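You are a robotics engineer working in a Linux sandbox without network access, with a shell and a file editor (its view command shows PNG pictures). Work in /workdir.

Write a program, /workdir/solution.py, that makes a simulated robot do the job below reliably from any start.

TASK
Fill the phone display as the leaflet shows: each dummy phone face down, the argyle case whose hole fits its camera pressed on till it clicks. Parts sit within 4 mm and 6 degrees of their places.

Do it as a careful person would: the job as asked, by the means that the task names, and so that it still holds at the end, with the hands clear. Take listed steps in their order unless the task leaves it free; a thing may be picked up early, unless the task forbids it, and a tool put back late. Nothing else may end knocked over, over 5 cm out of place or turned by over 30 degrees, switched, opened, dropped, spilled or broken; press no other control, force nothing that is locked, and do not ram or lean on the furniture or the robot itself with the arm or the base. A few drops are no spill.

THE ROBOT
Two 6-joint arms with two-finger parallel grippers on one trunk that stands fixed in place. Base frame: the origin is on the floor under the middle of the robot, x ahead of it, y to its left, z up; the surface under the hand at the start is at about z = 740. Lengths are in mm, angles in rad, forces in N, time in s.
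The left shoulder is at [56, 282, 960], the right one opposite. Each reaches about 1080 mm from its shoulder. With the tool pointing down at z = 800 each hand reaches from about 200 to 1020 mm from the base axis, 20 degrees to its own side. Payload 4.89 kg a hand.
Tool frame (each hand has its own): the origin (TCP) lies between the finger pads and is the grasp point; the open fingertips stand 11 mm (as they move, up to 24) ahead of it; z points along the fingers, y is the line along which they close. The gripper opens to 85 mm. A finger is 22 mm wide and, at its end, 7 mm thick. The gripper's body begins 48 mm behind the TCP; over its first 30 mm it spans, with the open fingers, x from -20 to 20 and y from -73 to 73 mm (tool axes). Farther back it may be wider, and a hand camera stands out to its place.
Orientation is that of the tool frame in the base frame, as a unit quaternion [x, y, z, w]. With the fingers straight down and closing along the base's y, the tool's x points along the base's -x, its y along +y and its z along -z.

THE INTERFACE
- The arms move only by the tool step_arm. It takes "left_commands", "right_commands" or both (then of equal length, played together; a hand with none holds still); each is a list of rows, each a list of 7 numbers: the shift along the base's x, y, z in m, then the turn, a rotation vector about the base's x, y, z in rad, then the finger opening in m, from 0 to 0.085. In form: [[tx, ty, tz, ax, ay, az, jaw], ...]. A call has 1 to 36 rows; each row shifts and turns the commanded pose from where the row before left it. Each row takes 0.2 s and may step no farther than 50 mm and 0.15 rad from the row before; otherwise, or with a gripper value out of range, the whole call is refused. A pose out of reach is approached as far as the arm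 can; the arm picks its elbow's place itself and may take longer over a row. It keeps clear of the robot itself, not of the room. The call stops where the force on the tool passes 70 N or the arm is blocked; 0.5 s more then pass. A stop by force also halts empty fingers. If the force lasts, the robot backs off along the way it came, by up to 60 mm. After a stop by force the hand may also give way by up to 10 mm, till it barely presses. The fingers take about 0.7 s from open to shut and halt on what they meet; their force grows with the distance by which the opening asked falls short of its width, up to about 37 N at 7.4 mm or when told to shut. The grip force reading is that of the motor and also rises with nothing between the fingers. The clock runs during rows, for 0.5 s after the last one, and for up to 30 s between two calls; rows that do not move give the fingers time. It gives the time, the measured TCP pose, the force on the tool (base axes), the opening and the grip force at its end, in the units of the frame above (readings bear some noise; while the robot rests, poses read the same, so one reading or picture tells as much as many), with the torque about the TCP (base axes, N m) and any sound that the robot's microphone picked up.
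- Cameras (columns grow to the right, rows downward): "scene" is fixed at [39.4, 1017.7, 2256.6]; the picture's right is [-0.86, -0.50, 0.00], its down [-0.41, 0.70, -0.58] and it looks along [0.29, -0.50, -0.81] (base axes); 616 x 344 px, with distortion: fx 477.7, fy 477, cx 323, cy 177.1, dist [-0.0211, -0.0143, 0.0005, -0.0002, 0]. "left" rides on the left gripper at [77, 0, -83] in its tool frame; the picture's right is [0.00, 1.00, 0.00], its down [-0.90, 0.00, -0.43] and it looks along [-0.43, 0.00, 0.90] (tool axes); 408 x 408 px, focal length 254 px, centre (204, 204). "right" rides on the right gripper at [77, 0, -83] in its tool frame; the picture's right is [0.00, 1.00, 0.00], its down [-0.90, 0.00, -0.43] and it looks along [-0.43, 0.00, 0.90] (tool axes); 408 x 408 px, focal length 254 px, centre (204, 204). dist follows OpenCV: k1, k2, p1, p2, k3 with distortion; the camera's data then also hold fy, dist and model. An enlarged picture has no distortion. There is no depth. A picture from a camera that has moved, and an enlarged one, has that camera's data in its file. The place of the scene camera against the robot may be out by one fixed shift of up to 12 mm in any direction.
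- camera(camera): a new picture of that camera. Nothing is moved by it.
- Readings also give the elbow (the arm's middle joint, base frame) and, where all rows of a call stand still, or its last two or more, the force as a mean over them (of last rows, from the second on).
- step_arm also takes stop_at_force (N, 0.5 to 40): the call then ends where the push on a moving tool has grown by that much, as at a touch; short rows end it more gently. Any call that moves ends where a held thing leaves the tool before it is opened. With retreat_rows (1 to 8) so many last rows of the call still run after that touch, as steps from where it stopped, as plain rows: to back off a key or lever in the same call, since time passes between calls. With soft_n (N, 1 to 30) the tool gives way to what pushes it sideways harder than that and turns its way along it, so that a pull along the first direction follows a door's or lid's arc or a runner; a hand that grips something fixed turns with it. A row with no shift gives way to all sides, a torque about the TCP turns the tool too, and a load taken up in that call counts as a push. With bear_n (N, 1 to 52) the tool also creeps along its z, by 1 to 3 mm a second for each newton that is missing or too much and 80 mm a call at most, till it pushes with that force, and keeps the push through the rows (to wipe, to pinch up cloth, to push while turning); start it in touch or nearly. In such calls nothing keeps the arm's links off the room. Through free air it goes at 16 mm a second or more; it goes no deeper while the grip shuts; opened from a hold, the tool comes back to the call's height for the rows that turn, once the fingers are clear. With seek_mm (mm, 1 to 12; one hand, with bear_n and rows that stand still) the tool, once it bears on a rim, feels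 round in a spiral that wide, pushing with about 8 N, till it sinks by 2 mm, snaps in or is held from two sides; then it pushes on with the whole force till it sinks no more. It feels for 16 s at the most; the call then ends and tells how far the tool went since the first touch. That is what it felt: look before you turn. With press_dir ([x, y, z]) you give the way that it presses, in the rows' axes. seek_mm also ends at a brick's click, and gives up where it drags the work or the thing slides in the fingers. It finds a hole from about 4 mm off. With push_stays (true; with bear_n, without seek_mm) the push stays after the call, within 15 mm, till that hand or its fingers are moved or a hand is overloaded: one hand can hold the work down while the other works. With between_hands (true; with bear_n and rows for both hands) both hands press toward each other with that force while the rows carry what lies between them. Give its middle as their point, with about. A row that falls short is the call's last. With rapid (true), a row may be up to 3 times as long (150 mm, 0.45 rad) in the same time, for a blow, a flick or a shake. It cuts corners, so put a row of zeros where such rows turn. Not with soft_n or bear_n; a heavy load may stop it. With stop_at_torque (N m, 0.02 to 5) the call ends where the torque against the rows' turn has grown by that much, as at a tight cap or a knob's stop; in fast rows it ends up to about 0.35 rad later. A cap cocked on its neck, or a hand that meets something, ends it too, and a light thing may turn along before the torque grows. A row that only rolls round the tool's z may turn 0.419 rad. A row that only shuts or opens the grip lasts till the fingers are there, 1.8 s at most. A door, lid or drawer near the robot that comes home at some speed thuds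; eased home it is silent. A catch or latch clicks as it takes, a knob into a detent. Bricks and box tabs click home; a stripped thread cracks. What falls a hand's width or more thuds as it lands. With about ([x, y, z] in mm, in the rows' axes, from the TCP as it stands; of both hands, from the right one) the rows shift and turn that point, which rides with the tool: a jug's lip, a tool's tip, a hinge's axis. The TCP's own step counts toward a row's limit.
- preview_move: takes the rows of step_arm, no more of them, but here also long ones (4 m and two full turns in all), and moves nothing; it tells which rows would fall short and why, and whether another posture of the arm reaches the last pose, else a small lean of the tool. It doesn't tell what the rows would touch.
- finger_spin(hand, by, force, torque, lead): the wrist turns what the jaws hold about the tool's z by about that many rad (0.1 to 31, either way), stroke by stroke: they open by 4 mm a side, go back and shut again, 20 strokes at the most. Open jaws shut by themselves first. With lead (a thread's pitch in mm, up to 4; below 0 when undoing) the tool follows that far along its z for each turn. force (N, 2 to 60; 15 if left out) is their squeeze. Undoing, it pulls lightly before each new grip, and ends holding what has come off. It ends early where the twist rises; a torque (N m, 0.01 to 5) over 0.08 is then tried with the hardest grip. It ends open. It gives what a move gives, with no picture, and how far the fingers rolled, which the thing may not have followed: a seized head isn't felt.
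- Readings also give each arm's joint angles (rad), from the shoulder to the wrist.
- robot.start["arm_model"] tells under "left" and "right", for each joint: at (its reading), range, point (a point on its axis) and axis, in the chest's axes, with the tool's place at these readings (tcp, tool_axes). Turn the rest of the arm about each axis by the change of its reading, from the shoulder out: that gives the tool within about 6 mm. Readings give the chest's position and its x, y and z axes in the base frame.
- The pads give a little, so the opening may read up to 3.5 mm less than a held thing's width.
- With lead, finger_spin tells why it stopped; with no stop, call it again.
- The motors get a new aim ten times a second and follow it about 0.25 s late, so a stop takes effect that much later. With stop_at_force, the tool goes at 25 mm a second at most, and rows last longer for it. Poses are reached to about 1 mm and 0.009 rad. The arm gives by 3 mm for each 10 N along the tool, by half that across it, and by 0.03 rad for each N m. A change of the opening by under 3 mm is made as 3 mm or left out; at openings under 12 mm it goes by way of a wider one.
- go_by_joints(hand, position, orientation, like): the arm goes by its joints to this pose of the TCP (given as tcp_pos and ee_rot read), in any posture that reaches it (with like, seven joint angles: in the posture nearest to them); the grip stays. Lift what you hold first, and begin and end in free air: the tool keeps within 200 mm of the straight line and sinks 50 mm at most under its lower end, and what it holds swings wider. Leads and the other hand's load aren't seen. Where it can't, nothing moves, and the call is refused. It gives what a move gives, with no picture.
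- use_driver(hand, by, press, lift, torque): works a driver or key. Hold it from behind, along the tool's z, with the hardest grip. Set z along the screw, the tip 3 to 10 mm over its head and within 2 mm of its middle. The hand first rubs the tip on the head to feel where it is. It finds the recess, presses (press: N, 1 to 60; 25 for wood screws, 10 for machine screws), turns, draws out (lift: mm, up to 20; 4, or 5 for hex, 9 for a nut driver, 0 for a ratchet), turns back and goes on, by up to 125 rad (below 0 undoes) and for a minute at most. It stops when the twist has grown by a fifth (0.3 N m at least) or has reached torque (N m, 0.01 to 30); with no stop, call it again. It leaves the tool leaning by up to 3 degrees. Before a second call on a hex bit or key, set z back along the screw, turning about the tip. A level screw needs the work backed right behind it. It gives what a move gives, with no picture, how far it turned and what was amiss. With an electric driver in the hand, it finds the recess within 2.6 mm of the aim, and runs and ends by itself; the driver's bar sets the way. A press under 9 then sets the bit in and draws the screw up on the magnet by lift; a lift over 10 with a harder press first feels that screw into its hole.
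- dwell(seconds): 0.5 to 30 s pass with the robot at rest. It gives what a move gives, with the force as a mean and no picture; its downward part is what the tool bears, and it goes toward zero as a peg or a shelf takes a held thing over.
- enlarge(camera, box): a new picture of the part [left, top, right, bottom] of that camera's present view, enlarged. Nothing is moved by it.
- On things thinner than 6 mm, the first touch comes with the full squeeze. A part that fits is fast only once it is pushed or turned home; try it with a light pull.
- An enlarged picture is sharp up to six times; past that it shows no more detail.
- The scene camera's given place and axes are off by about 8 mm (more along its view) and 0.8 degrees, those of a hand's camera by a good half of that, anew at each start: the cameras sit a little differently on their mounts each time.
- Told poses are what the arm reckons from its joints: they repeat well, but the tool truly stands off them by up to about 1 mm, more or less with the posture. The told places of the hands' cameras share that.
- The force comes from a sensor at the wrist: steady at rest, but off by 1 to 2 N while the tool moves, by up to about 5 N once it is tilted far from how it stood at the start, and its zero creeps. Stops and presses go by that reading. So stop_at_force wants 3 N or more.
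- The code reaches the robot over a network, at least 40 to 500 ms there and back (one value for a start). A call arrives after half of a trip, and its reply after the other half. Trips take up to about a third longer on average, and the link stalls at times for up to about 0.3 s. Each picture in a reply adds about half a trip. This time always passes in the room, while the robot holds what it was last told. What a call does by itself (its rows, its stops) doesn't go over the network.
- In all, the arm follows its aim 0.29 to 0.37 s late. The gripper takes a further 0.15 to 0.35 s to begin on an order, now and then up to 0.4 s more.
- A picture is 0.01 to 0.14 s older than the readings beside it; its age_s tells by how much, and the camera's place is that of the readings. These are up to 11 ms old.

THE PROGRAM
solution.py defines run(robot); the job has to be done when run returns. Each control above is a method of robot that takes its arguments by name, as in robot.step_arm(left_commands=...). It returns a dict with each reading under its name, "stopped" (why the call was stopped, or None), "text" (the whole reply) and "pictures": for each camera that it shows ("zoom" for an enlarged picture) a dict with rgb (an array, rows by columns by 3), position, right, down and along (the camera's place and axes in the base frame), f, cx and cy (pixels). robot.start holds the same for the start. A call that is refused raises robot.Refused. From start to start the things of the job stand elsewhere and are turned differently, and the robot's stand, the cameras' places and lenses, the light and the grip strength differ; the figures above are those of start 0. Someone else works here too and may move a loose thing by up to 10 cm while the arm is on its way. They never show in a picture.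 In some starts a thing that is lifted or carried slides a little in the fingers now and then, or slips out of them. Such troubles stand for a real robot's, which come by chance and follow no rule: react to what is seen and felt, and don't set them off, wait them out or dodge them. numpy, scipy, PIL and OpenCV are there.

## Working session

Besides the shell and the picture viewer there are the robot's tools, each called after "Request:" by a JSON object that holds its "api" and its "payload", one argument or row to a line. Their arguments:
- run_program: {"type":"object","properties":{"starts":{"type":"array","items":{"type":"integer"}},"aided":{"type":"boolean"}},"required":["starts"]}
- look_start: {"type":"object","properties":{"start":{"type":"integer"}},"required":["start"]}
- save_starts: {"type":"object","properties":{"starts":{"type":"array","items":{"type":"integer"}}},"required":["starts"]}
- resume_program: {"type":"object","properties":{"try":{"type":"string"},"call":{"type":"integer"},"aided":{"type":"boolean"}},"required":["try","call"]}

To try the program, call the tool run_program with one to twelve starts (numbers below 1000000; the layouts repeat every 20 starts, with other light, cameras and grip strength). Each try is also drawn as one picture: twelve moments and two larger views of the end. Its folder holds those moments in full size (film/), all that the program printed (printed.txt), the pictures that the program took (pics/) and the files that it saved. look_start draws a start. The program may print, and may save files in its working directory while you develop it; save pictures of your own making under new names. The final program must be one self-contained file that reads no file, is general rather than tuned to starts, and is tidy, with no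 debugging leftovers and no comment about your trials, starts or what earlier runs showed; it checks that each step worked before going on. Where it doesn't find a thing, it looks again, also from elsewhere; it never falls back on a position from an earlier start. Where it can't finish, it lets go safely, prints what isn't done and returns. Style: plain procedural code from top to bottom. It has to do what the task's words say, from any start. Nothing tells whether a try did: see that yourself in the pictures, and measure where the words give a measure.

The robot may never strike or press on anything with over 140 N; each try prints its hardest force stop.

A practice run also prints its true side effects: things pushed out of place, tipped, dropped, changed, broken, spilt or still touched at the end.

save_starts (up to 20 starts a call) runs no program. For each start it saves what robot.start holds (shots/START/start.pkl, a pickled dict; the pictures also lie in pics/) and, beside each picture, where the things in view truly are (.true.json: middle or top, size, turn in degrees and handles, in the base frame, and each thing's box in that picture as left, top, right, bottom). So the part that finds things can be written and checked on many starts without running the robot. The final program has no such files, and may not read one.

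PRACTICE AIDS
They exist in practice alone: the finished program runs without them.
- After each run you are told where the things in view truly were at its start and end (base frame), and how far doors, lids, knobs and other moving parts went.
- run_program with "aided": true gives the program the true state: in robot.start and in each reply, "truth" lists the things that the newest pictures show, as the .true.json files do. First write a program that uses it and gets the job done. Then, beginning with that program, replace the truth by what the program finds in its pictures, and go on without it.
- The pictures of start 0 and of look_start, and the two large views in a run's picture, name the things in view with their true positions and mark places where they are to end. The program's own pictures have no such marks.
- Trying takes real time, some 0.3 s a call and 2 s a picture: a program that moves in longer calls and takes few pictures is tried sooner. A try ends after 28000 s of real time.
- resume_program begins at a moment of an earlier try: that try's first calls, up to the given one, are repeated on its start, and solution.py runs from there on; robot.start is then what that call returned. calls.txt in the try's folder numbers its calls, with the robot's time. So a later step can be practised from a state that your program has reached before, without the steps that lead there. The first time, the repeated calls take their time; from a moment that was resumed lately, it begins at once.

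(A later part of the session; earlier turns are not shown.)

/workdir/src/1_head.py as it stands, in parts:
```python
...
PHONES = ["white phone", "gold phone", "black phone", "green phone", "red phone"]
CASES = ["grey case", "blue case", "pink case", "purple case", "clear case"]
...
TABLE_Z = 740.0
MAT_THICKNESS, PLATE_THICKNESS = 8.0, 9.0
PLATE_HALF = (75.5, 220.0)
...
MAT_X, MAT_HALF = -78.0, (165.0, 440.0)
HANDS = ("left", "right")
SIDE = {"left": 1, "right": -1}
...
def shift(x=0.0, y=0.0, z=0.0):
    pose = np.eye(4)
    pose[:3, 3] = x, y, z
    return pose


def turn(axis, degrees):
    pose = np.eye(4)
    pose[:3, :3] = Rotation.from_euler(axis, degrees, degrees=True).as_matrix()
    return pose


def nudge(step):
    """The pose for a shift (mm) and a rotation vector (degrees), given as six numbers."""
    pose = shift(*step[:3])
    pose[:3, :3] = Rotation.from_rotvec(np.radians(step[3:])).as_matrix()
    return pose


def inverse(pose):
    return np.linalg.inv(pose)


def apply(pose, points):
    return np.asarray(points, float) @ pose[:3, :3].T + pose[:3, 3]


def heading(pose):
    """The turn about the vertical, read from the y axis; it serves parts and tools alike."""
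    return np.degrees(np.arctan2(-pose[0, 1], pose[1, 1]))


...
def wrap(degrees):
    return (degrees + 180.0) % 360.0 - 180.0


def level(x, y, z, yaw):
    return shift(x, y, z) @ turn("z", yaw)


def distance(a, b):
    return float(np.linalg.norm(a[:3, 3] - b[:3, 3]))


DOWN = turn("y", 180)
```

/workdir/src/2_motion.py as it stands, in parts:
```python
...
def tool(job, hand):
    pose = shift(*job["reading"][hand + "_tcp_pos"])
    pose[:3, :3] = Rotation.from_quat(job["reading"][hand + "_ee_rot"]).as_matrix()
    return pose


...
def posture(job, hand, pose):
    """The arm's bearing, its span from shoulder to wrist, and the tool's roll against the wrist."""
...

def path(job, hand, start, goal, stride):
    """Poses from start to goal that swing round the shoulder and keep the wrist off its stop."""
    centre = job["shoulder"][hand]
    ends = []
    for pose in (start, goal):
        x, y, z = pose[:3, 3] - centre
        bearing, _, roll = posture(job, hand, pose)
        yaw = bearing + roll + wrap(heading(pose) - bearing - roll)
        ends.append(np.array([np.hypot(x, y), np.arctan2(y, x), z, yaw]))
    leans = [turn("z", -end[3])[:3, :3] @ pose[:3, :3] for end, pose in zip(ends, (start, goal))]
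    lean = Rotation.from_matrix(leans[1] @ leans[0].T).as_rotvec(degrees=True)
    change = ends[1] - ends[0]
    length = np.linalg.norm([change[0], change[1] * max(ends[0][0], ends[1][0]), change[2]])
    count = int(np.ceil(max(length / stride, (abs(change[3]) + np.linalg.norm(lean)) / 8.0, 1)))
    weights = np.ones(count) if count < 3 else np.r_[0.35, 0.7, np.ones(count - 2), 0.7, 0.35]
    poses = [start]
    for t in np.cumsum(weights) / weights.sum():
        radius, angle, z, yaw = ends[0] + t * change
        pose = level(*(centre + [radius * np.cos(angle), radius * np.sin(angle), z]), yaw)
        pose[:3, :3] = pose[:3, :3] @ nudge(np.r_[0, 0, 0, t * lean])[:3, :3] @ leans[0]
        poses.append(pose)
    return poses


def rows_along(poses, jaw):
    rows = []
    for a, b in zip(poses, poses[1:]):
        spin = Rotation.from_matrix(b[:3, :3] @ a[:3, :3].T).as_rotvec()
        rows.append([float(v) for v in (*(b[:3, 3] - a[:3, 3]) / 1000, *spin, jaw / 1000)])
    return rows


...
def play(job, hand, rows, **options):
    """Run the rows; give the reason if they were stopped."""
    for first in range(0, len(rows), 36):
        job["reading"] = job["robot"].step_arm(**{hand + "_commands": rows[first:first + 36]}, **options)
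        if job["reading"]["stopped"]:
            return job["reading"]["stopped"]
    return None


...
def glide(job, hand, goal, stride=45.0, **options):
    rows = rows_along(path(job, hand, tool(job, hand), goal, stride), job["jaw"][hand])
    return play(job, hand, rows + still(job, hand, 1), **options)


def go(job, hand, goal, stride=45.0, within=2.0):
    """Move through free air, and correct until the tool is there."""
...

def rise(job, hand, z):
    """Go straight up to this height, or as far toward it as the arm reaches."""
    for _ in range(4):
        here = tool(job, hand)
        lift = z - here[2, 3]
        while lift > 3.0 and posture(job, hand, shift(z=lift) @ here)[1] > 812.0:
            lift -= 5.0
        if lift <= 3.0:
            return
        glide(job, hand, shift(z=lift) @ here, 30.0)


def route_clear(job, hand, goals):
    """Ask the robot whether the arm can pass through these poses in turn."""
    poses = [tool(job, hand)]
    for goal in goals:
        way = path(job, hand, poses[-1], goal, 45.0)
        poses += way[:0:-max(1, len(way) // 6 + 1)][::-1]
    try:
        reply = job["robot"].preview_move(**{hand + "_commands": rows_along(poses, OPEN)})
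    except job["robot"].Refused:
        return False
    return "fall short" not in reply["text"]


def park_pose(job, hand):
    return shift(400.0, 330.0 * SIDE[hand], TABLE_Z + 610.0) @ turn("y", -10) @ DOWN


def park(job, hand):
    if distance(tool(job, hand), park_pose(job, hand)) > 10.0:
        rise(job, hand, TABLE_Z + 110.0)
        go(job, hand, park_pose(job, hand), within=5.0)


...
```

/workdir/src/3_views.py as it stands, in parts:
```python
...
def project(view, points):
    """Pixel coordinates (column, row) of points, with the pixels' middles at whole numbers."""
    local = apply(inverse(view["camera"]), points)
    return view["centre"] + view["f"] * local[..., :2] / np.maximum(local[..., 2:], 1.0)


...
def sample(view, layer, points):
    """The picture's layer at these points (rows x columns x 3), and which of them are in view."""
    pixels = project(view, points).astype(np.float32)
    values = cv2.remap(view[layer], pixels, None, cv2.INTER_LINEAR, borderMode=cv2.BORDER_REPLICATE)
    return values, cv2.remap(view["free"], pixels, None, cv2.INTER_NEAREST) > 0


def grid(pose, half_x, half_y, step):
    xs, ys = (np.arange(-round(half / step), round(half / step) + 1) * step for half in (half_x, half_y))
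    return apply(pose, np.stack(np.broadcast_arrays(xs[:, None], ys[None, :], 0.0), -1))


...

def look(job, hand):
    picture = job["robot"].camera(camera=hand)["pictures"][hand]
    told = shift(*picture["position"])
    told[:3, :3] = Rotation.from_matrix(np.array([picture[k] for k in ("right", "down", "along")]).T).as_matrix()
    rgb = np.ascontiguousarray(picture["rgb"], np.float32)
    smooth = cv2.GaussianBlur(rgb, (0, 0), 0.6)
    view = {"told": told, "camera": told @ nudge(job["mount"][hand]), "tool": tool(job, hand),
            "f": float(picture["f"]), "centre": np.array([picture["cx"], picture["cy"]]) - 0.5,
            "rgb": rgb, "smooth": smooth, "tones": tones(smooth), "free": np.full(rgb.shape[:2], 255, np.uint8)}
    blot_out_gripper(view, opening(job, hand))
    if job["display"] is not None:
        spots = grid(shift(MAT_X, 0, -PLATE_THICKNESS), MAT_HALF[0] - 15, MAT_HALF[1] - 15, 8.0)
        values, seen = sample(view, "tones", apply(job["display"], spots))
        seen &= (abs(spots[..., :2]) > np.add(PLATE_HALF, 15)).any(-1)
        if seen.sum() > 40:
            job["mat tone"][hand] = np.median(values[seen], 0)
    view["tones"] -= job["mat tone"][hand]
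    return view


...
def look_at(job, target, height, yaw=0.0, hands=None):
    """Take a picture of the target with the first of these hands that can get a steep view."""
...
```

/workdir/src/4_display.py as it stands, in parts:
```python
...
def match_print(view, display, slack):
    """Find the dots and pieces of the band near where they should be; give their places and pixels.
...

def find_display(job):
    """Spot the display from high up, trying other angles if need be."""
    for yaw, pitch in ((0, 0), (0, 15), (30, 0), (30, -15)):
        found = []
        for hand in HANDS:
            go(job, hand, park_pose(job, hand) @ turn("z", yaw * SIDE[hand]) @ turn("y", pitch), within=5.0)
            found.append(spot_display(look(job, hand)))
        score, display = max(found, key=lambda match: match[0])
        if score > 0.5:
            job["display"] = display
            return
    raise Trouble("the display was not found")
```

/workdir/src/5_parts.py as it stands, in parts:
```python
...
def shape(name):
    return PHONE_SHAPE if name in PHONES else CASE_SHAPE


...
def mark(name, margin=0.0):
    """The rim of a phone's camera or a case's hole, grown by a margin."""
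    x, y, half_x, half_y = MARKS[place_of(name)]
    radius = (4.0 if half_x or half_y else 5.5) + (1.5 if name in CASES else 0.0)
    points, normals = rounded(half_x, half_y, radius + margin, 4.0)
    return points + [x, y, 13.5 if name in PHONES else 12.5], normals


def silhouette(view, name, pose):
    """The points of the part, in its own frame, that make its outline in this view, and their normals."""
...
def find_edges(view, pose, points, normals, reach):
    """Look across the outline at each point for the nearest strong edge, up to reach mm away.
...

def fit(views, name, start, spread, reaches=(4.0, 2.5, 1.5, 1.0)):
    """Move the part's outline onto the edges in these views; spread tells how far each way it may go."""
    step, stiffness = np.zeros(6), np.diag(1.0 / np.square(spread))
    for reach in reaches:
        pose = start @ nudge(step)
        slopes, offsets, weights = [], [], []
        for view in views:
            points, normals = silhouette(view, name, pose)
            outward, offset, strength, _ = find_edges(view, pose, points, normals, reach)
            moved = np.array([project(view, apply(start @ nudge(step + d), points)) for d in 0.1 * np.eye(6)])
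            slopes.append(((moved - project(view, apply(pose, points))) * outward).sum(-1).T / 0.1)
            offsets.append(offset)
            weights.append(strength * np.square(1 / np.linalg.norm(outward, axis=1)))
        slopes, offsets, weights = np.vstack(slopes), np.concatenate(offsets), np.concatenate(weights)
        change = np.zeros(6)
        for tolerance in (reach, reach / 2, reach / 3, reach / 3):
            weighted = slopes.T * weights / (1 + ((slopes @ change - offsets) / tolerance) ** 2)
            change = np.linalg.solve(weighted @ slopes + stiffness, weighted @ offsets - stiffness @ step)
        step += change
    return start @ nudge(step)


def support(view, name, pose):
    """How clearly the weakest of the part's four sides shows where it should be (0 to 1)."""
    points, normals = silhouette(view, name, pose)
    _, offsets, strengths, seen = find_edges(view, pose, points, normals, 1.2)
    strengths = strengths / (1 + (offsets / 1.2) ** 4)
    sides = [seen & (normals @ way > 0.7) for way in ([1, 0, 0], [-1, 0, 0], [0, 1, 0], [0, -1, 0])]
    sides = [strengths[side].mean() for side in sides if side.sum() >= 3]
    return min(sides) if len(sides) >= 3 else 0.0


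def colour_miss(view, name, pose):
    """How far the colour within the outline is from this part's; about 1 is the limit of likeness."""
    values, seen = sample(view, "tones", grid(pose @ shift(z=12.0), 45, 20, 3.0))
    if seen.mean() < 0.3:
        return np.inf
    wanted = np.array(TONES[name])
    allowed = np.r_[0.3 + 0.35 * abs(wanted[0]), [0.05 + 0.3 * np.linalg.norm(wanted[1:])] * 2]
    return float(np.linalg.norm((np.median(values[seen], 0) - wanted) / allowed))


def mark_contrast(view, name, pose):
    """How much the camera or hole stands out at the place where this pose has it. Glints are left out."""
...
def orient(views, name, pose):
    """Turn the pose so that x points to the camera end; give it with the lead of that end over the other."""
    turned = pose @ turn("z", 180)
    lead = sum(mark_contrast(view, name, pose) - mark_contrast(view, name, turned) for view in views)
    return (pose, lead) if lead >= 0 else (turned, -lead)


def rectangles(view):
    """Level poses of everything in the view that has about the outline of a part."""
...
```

View /tmp/m.png

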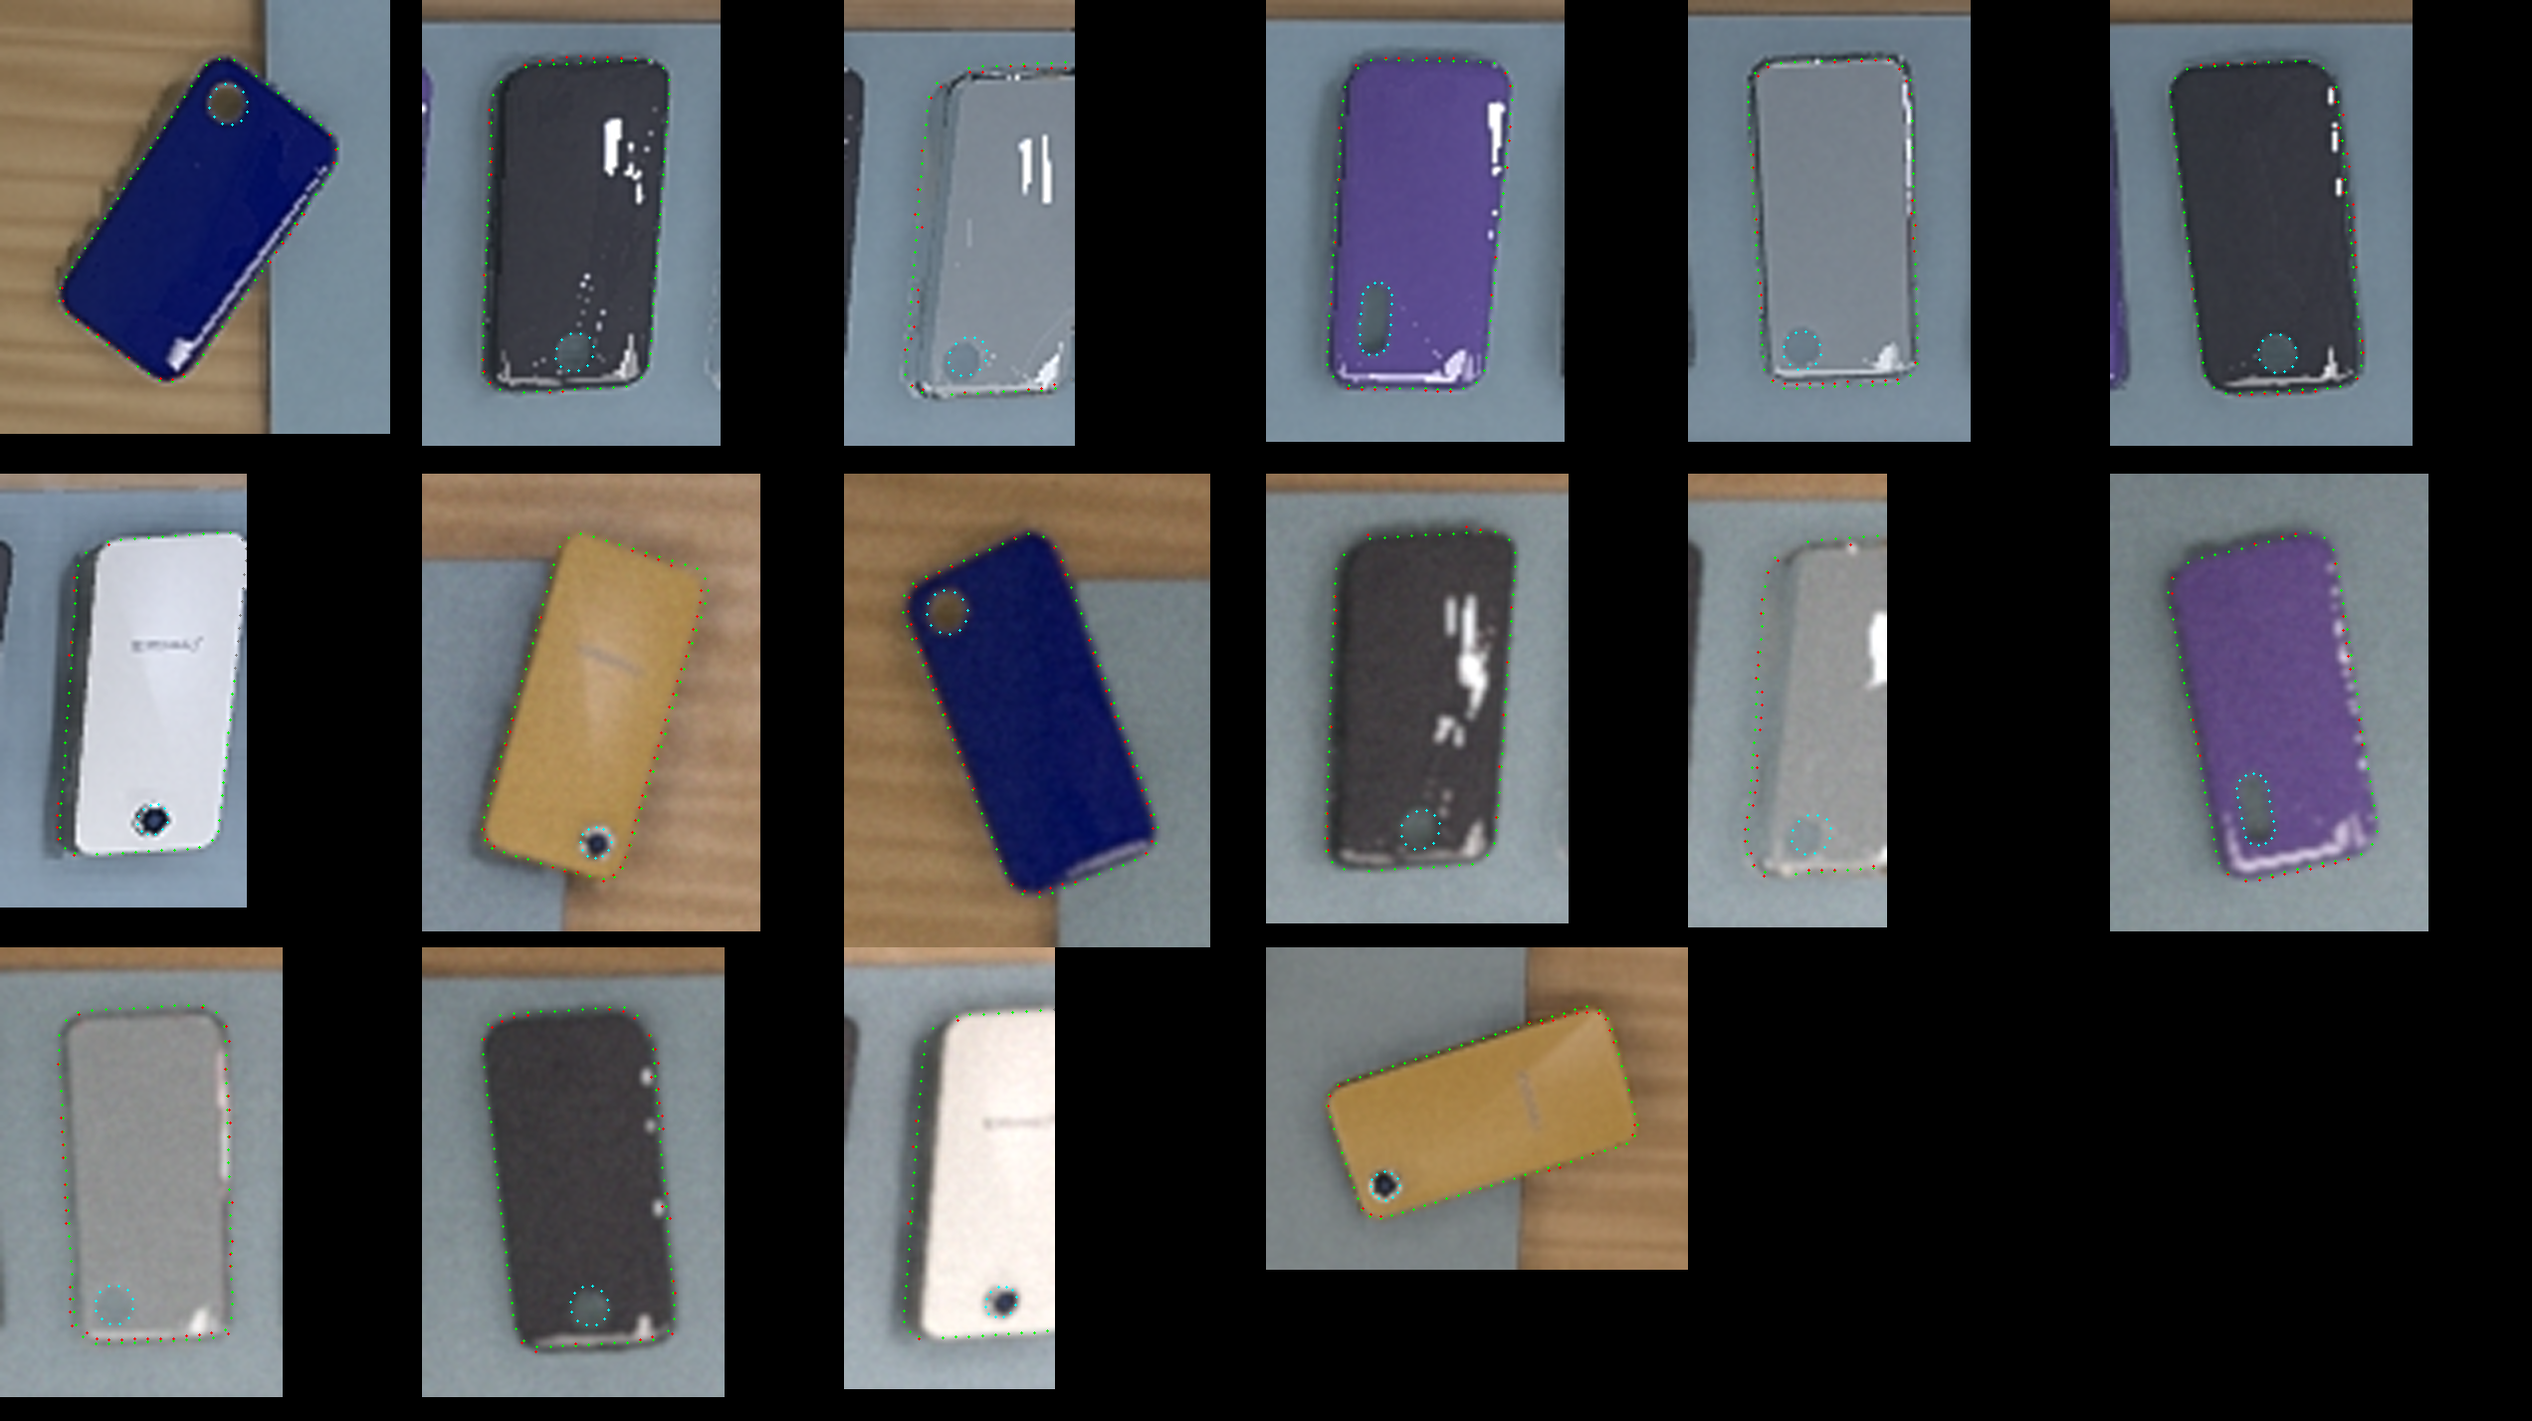

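```bash
cd /workdir; sed -n '/^def run/,$p' runs/008_start9/solution.py | head -90; cat runs/008_start9/printed.txt | cut -c1-220 | tail -40
```

```text
def run(robot):
    init(robot)
    h='left'
    move('right',[450,-550,1050],DOWN)
    move(h,[540,200,1000],DOWN)
    for n,x,y,yaw,sy in [('white',403,247,-87,285),('black',403,161,-92,115),('green',403,419,-93,30),('red',403,333,-89,-55)]:
        fetch(h,x,y,yaw,770.5,72)
        move(h,[580,sy,820],DOWN)
        snap(h,n+'_h')
        move(h,[580,sy,786],DOWN,hold=2)
        snap(h,n+'_l')
        rel(h,(0,0,-12),n=6,stop_at_force=4)
        rel(h,jaw=66)
        move(h,[580,sy,830],DOWN,hold=1)
        snap(h,n+'_p');truth(n)
    for k,(n,ph,x,y,yaw,sy) in enumerate([('grey','white',403,-103,-87,285),('pink','black',403,69,-92,115),('purple','green',403,-189,-91,30),('clear','red',403,-17,-88,-55)]):
        print('#####',n,k)
        fetch(h,x,y,yaw,771,74)
        snap(h,n+'_m')
        move(h,[580,sy,820],DOWN)
        snap(h,n+'_h'); zoom(h,[84,124,324,364],n+'_hz')
        move(h,[581.5,sy-1.5,797],DOWN,hold=2)
        snap(h,n+'_l');truth(n,ph); zoom(h,[84,124,324,364],n+'_lz')
        if k==0:
            for i in range(9):
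                r=rel(h,(0,0,-3),hold=1)
                snap(h,'x');truth(n,ph)
                if r[h+'_ft_force'][2]>38 or 'snap' in r['text']: break
        if k==1:
            rel(h,(0,0,-10),n=5,stop_at_force=3)
            r=rel(h,n=1,hold=3,bear_n=35,seek_mm=3)
        if k==2:
            rel(h,(0,0,-10),n=5,stop_at_force=3)
            r=rel(h,n=1,hold=12,bear_n=35,soft_n=2)
        if k==3:
            rel(h,(0,0,-10),n=5,stop_at_force=3)
            rel(h,jaw=70)
            snap(h,'x');truth(n,ph)
            move(h,[580,sy,805],DOWN)
            rel(h,jaw=20)
            rel(h,(0,0,-12),n=6,stop_at_force=3)
            r=rel(h,n=1,hold=12,bear_n=35)
        snap(h,'x');truth(n,ph)
        if k<3: 
            st.cmd[h]=pose(h)
            rel(h,jaw=70)
        rel(h,(0,0,60))
        snap(h,n+'_p');truth(n,ph)
        move(h,[500,sy,850],DOWN,hold=1)
        print('drift',pose(h)[0]-st.cmd[h][0]); st.cmd[h]=pose(h)
[ 403. -189.  771.] left 128.2 [403.4, -188.8, 771.2] [-0.12  0.34 -0.8 ] F [0.6, -0.4, 0.1] T [0.05, 0.09, 0.01] w 58.0 43.7  []
[ 403 -189  820] left 129.5 [403.2, -188.7, 820.5] [-0.23  0.34 -0.8 ] F [-0.2, -0.3, -1.0] T [0.05, -0.03, 0.0] w 58.0 44.4  []
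[580  30 820] left 131.9 [580.3, 30.3, 820.8] [-0.    0.23 -0.34] F [0.1, -0.8, -0.8] T [0.12, 0.01, 0.02] w 58.0 44.3  []
[581.5  28.5 797. ] left 133.7 [581.5, 28.7, 797.1] [-0.    0.23 -0.34] F [0.8, -0.7, 0.0] T [0.09, 0.13, 0.01] w 58.0 43.9  []
   TRUTH {'name': 'green dummy phone', 'centre': [580.0, 30.0, 764.0], 'yaw': -90.0, 'tilt': 0, 'foot_top_z': [757.0, 771.0]}
   TRUTH {'name': 'small purple argyle case', 'centre': [581.0, 29.0, 780.0], 'yaw': -90.0, 'tilt': 0, 'foot_top_z': [773.0, 787.0]}
[581.5  28.5 787. ] left 136.1 [581.2, 29.0, 789.4] [-0.    0.34 -0.34] F [-0.2, -0.4, 0.7] T [0.11, 0.06, 0.01] w 58.0 44.3 stopped in row 5 ( []
[581.5  28.5 789.4] left 139.4 [581.1, 29.3, 778.4] [0.   0.   0.11] F [0.0, -1.5, 32.9] T [0.11, 0.01, -0.03] w 58.0 44.3  ['heard: snap']
   TRUTH {'name': 'green dummy phone', 'centre': [581.0, 29.0, 764.0], 'yaw': -90.0, 'tilt': 0, 'foot_top_z': [757.0, 771.0]}
   TRUTH {'name': 'small purple argyle case', 'centre': [581.0, 29.0, 764.0], 'yaw': -90.0, 'tilt': 0, 'foot_top_z': [757.0, 770.0]}
[581.1  29.3 778.4] left 141.9 [581.1, 29.3, 778.6] [0.   0.   0.11] F [-0.3, -0.6, 0.1] T [0.07, -0.04, 0.02] w 70.8 0.1  []
[581.1  29.3 838.4] left 143.2 [577.2, 30.7, 823.4] [0.46 0.8  0.12] F [0.7, 0.1, -0.4] T [-0.03, 0.12, -0.01] w 70.8 0.0  []
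   TRUTH {'name': 'green dummy phone', 'centre': [581.0, 29.0, 764.0], 'yaw': -90.0, 'tilt': 0, 'foot_top_z': [757.0, 771.0]}
   TRUTH {'name': 'small purple argyle case', 'centre': [581.0, 29.0, 764.0], 'yaw': -90.0, 'tilt': 0, 'foot_top_z': [757.0, 770.0]}
[500  30 850] left 144.8 [496.4, 31.4, 834.8] [0.46 0.8  0.12] F [1.2, -0.6, -0.2] T [0.09, 0.17, 0.01] w 70.8 0.1  []
drift [ -3.6   1.4 -15.2]
##### clear 3
[403 -17 830] left 146.4 [402.9, -17.4, 829.8] [0.12 0.11 1.49] F [0.2, 0.2, 0.0] T [-0.02, 0.04, 0.01] w 74.8 0.1  []
[403 -17 771] left 147.8 [402.5, -17.2, 771.1] [-0.12 -0.11  2.06] F [0.3, 0.4, 0.0] T [-0.06, 0.05, 0.02] w 74.8 0.0  []
[403. -17. 771.] left 150.1 [402.5, -17.2, 771.1] [-0.12 -0.11  2.06] F [0.1, 0.3, 0.1] T [-0.03, 0.02, 0.01] w 58.0 44.2  []
[403 -17 820] left 151.3 [402.6, -17.1, 820.0] [-0.12 -0.11  2.06] F [-0.2, 0.4, -1.0] T [-0.07, -0.02, 0.0] w 58.0 44.8  []
[580 -55 820] left 153.3 [580.7, -54.7, 819.9] [-0.11 -0.   -0.11] F [0.5, -0.3, -0.7] T [0.02, 0.08, 0.0] w 58.0 44.6  []
[581.5 -56.5 797. ] left 155.2 [581.9, -56.5, 796.6] [-0.11 -0.11 -0.11] F [0.4, -0.2, 0.0] T [0.03, 0.08, 0.01] w 58.0 44.1  []
   TRUTH {'name': 'red dummy phone', 'centre': [581.0, -55.0, 764.0], 'yaw': -90.0, 'tilt': 0, 'foot_top_z': [757.0, 771.0]}
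   TRUTH {'name': 'small clear argyle case', 'centre': [582.0, -57.0, 780.0], 'yaw': -90.0, 'tilt': 0, 'foot_top_z': [774.0, 787.0]}
[581.5 -56.5 787. ] left 157.6 [581.7, -56.2, 789.0] [ 0.11  0.11 -0.11] F [0.0, -0.3, -0.2] T [0.08, 0.01, 0.03] w 58.0 44.7 stopped in row 5 ( []
[581.5 -56.5 789. ] left 159.0 [581.7, -56.2, 789.0] [ 0.11  0.11 -0.11] F [-0.1, -0.6, -0.2] T [0.09, 0.0, 0.02] w 70.8 0.0  []
   TRUTH {'name': 'red dummy phone', 'centre': [581.0, -55.0, 764.0], 'yaw': -90.0, 'tilt': 0, 'foot_top_z': [757.0, 771.0]}
   TRUTH {'name': 'small clear argyle case', 'centre': [581.0, -55.0, 765.0], 'yaw': -90.0, 'tilt': 0, 'foot_top_z': [759.0, 771.0]}
[580 -55 805] left 160.2 [580.2, -55.3, 804.7] [ 0.11  0.11 -0.11] F [-0.1, -0.7, -0.4] T [0.09, 0.0, 0.0] w 70.8 0.1  []
[580. -55. 805.] left 162.0 [580.0, -55.2, 805.2] [ 0.11  0.11 -0.11] F [-0.1, -1.0, -1.0] T [0.13, 0.0, 0.01] w 20.0 0.0  []
[580. -55. 793.] left 164.1 [580.1, -55.4, 795.4] [ 0.11  0.11 -0.11] F [0.2, 0.3, 0.5] T [-0.04, 0.02, 0.02] w 20.0 0.0 stopped in row 6 ( []
[580.  -55.  795.4] left 168.2 [581.2, -56.5, 793.0] [ 0.   -0.23 -0.11] F [-6.5, 2.2, 36.3] T [0.11, 0.28, 0.04] w 18.8 4.5  ['heard: snap']
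   TRUTH {'name': 'red dummy phone', 'centre': [581.0, -55.0, 764.0], 'yaw': -90.0, 'tilt': 0, 'foot_top_z': [757.0, 771.0]}
   TRUTH {'name': 'small clear argyle case', 'centre': [581.0, -55.0, 764.0], 'yaw': -90.0, 'tilt': 0, 'foot_top_z': [757.0, 770.0]}
[580.  -55.  855.4] left 169.5 [580.4, -55.1, 835.4] [-0.11 -0.34 -0.11] F [0.0, -0.3, -0.9] T [0.03, 0.0, -0.01] w 20.4 0.0 stopped in row 2 ( []
   TRUTH {'name': 'red dummy phone', 'centre': [581.0, -55.0, 764.0], 'yaw': -90.0, 'tilt': 0, 'foot_top_z': [757.0, 771.0]}
   TRUTH {'name': 'small clear argyle case', 'centre': [581.0, -55.0, 764.0], 'yaw': -90.0, 'tilt': 0, 'foot_top_z': [757.0, 770.0]}
[500 -55 850] left 171.2 [500.3, -55.2, 850.1] [-0.11 -0.34 -0.11] F [0.3, -0.5, -0.3] T [0.08, 0.04, 0.01] w 20.4 0.0  []
drift [ 0.3 -0.2  0.1]
```

```bash
cd /workdir; python3 - <<'E'
s=open('src/2_motion.py').read()
a=s.index('def path('); b=s.index('def rows_along')
s=s[:a]+'''def path(job, hand, start, goal, stride):
    """Poses from start to goal, straight except round the shoulder, that keep the wrist off its stop."""
    centre, t = job["shoulder"][hand], np.linspace(0, 1, 101)
    places = np.linspace(start[:3, 3], goal[:3, 3], len(t)) - centre
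    radii = np.hypot(places[:, 0], places[:, 1])
    places[:, :2] *= np.maximum(1.0, min(radii[0], radii[-1], 360.0) / radii)[:, None]
    angles = np.degrees(np.arctan2(places[:, 1], places[:, 0]))
    ends, leans = [], []
    for pose in (start, goal):
        bearing, _, roll = posture(job, hand, pose)
        ends.append(bearing + roll + wrap(heading(pose) - bearing - roll))
        leans.append((turn("z", -ends[-1]) @ pose)[:3, :3])
    yaws = angles + np.interp(t, (0, 1), ends - angles[[0, -1]])
    lean = Rotation.from_matrix(leans[1] @ leans[0].T).as_rotvec(degrees=True)
    effort = np.cumsum(np.maximum(np.linalg.norm(np.diff(places, axis=0), axis=1) / stride,
                                  (abs(np.diff(yaws)) + np.linalg.norm(lean) * t[1]) / 8.0 + 1e-6))
    count = int(np.ceil(effort[-1]))
    paces = np.ones(count) if count < 3 else np.r_[0.35, 0.7, np.ones(count - 2), 0.7, 0.35]
    poses = [start]
    for part in np.interp(np.cumsum(paces) / paces.sum() * effort[-1], np.r_[0, effort], t):
        pose = level(*(centre + [np.interp(part, t, axis) for axis in places.T]), np.interp(part, t, yaws))
        pose[:3, :3] = (pose @ nudge(np.r_[0, 0, 0, part * lean]))[:3, :3] @ leans[0]
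        poses.append(pose)
    return poses


'''+s[b:]
s=s.replace('''        if job["reading"]["stopped"]:
''','''        job["clicked"] |= "heard: snap" in job["reading"]["text"]
        if job["reading"]["stopped"]:
''')
s=s.replace('''def rise(job, hand, z):''','''def touch(job, hand, goal, stride=2.5):
    """Go slowly toward the goal; tell whether the tool met something on the way."""
    return glide(job, hand, goal, stride, stop_at_force=3.5) is not None


def rise(job, hand, z):''')
s=s.replace('''        poses += way[:0:-max(1, len(way) // 6 + 1)][::-1]''','''        poses += way[:0:-(len(way) // 9 + 1)][::-1]''')
s=s.replace('''def park(job, hand):''','''def draw_back(job, hand):
    """Leave the start pose: over the leaflet, but out from under the wall shelf before going higher."""
    rise(job, hand, TABLE_Z + 320.0)
    here = tool(job, hand)
    go(job, hand, shift(x=park_pose(job, hand)[0, 3] - here[0, 3]) @ here, within=5.0)


def park(job, hand):''')
open('src/2_motion.py','w').write(s)

s=open('src/3_views.py').read()
s=s.replace('''    if job["display"] is not None:
        spots = grid(shift(MAT_X, 0, -PLATE_THICKNESS), MAT_HALF[0] - 15, MAT_HALF[1] - 15, 8.0)
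        values, seen = sample(view, "tones", apply(job["display"], spots))
        seen &= (abs(spots[..., :2]) > np.add(PLATE_HALF, 15)).any(-1)
''','''    if job["mat"] is not None:
        spots = grid(job["mat"], MAT_HALF[0] - 15, MAT_HALF[1] - 15, 6.0)
        values, seen = sample(view, "tones", spots)
        for pose, half in footprints(job):
            seen &= outside(pose, half, spots) > 10.0
''')
s=s.replace('''def look(job, hand):''','''def footprints(job, leave_out=None):
    """Pose and half size of the display and of each part whose place is known."""
    parts = [(pose, shape(name)[:2]) for name, pose in job["parts"].items() if name != leave_out]
    return parts + [(job["display"], PLATE_HALF)]


def look(job, hand):''')
open('src/3_views.py','w').write(s)

s=open('src/1_head.py').read()
s=s.replace('''DOWN = turn''','''def outside(pose, half, points):
    """How far the points lie outside a rectangle of this half size, seen along its z; negative within."""
    beyond = abs(apply(inverse(pose), points)[..., :2]) - half
    return np.linalg.norm(np.maximum(beyond, 0), axis=-1) + np.minimum(beyond.max(-1), 0)


def raised(pose, height):
    return shift(z=height) @ pose


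DOWN = turn''')
open('src/1_head.py','w').write(s)

s=open('src/4_display.py').read()
s=s.replace('''((0, 0), (0, 15), (30, 0), (30, -15))''','''((0, 0), (0, -15), (30, 0), (30, 10))''')
s=s.replace('''def find_display(job):''','''def track_display(job, view):
    """Measure the display anew by its print in this view; tell whether it was there."""
    start = job["display"]
    spread = np.array([3, 3, 1.5, 2])
    step = np.zeros(4)

    def misses(values):
        errors = project(view, apply(start @ level(*values), places)) - pixels
        return np.r_[errors.ravel(), 0.3 * values / spread]

    for slack in (7, 2):
        places, pixels = match_print(view, start @ level(*step), slack)
        if len(places) < 4:
            return False
        step = least_squares(misses, step, loss="cauchy", f_scale=0.5).x
    if np.median(abs(misses(step))) > 0.6:
        return False
    job["display"] = start @ level(*step)
    return True


def find_display(job):''')
s=s.replace('''            job["display"] = display
            return
''','''            job["display"] = display
            return
''')
open('src/4_display.py','w').write(s)

s=open('src/5_parts.py').read()
s=s.replace('''def fit(views, name, start, spread, reaches=(4.0, 2.5, 1.5, 1.0)):
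    """Move the part's outline onto the edges in these views; spread tells how far each way it may go."""''','''def fit(views, name, start, spread, marked=True):
    """Move the part's outline and mark onto the edges in these views; spread tells how far they may go."""''')
s=s.replace("    for reach in reaches:\n","    for reach in (4.0, 2.5, 1.5, 1.0):\n")
s=s.replace('''            points, normals = silhouette(view, name, pose)
            outward, offset''','''            probes = [silhouette(view, name, pose)] + [mark(name)] * marked
            points, normals = (np.vstack(column) for column in zip(*probes))
            outward, offset''')
a=s.index('def support('); b=s.index('def colour_miss')
s=s[:a]+'''def support(view, name, pose):
    """How clearly both the ends and the sides of the part show where they should be (0 to 1)."""
    points, normals = silhouette(view, name, pose)
    reach = 0.6 + 1.2 * distance(view["camera"], pose) / view["f"]
    _, offsets, strengths, seen = find_edges(view, pose, points, normals, reach)
    strengths = strengths / (1 + (offsets / reach) ** 4)
    groups = [seen & (abs(normals[:, axis]) > 0.7) for axis in (0, 1)]
    return min(strengths[group].mean() if group.sum() >= 6 else 0.0 for group in groups)


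'''+s[b:]
s+='''

def likeness(view, name, pose):
    """How well outline, colour and mark agree that this part lies at this pose (0 to 1)."""
    contrast = mark_contrast(view, name, pose)
    colour = np.exp(-colour_miss(view, name, pose) ** 2)
    return float(np.sqrt(support(view, name, pose)) * colour * contrast / (contrast + 0.12))


def recognise(views):
    """The pose of each part that shows in these views."""
    guesses = []
    for view in views:
        for start, name in itertools.product(rectangles(view), PHONES + CASES):
            if colour_miss(view, name, start) < 1.3:
                pose, _ = orient([view], name, fit([view], name, start, LYING, marked=False))
                guesses.append((likeness(view, name, pose), name, pose))
    found = {}
    for quality, name, pose in sorted(guesses, key=lambda guess: -guess[0]):
        taken = any(outside(other, (45, 25), pose[:3, 3]) < 0 for other in found.values())
        if quality > LIKE_ENOUGH and name not in found and not taken:
            found[name] = pose
    return found


def note_parts(job, views):
    found = {name: pose for name, pose in recognise(views).items() if name not in job["done"]}
    job["parts"].update(found)
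    return found


def survey(job, name, round_):
    """Look over the table for the loose parts until this one is found; later rounds look from elsewhere."""
    x, height = [(-140, 380), (-40, 330), (-190, 280), (-100, 300)][round_ % 4]
    for hand in HANDS:
        views = [look_at(job, apply(job["display"], [x, y * SIDE[hand], 0]), height, [hand]) for y in (400, 130)]
        job["surveyed"] = job.get("surveyed", []) + [view for view in views if view is not None]
    return name in note_parts(job, job.pop("surveyed"))
'''
open('src/5_parts.py','w').write(s)
E
grep -n "look_at" src/*.py
```

```text
src/3_views.py:93:def look_at(job, target, height, yaw=0.0, hands=None):
src/5_parts.py:195:        views = [look_at(job, apply(job["display"], [x, y * SIDE[hand], 0]), height, [hand]) for y in (400, 130)]
src/9_main.py:23:            look_at(job, apply(job['display'], [-140, y * SIDE[hand], 0]), 380, hands=[hand])
```

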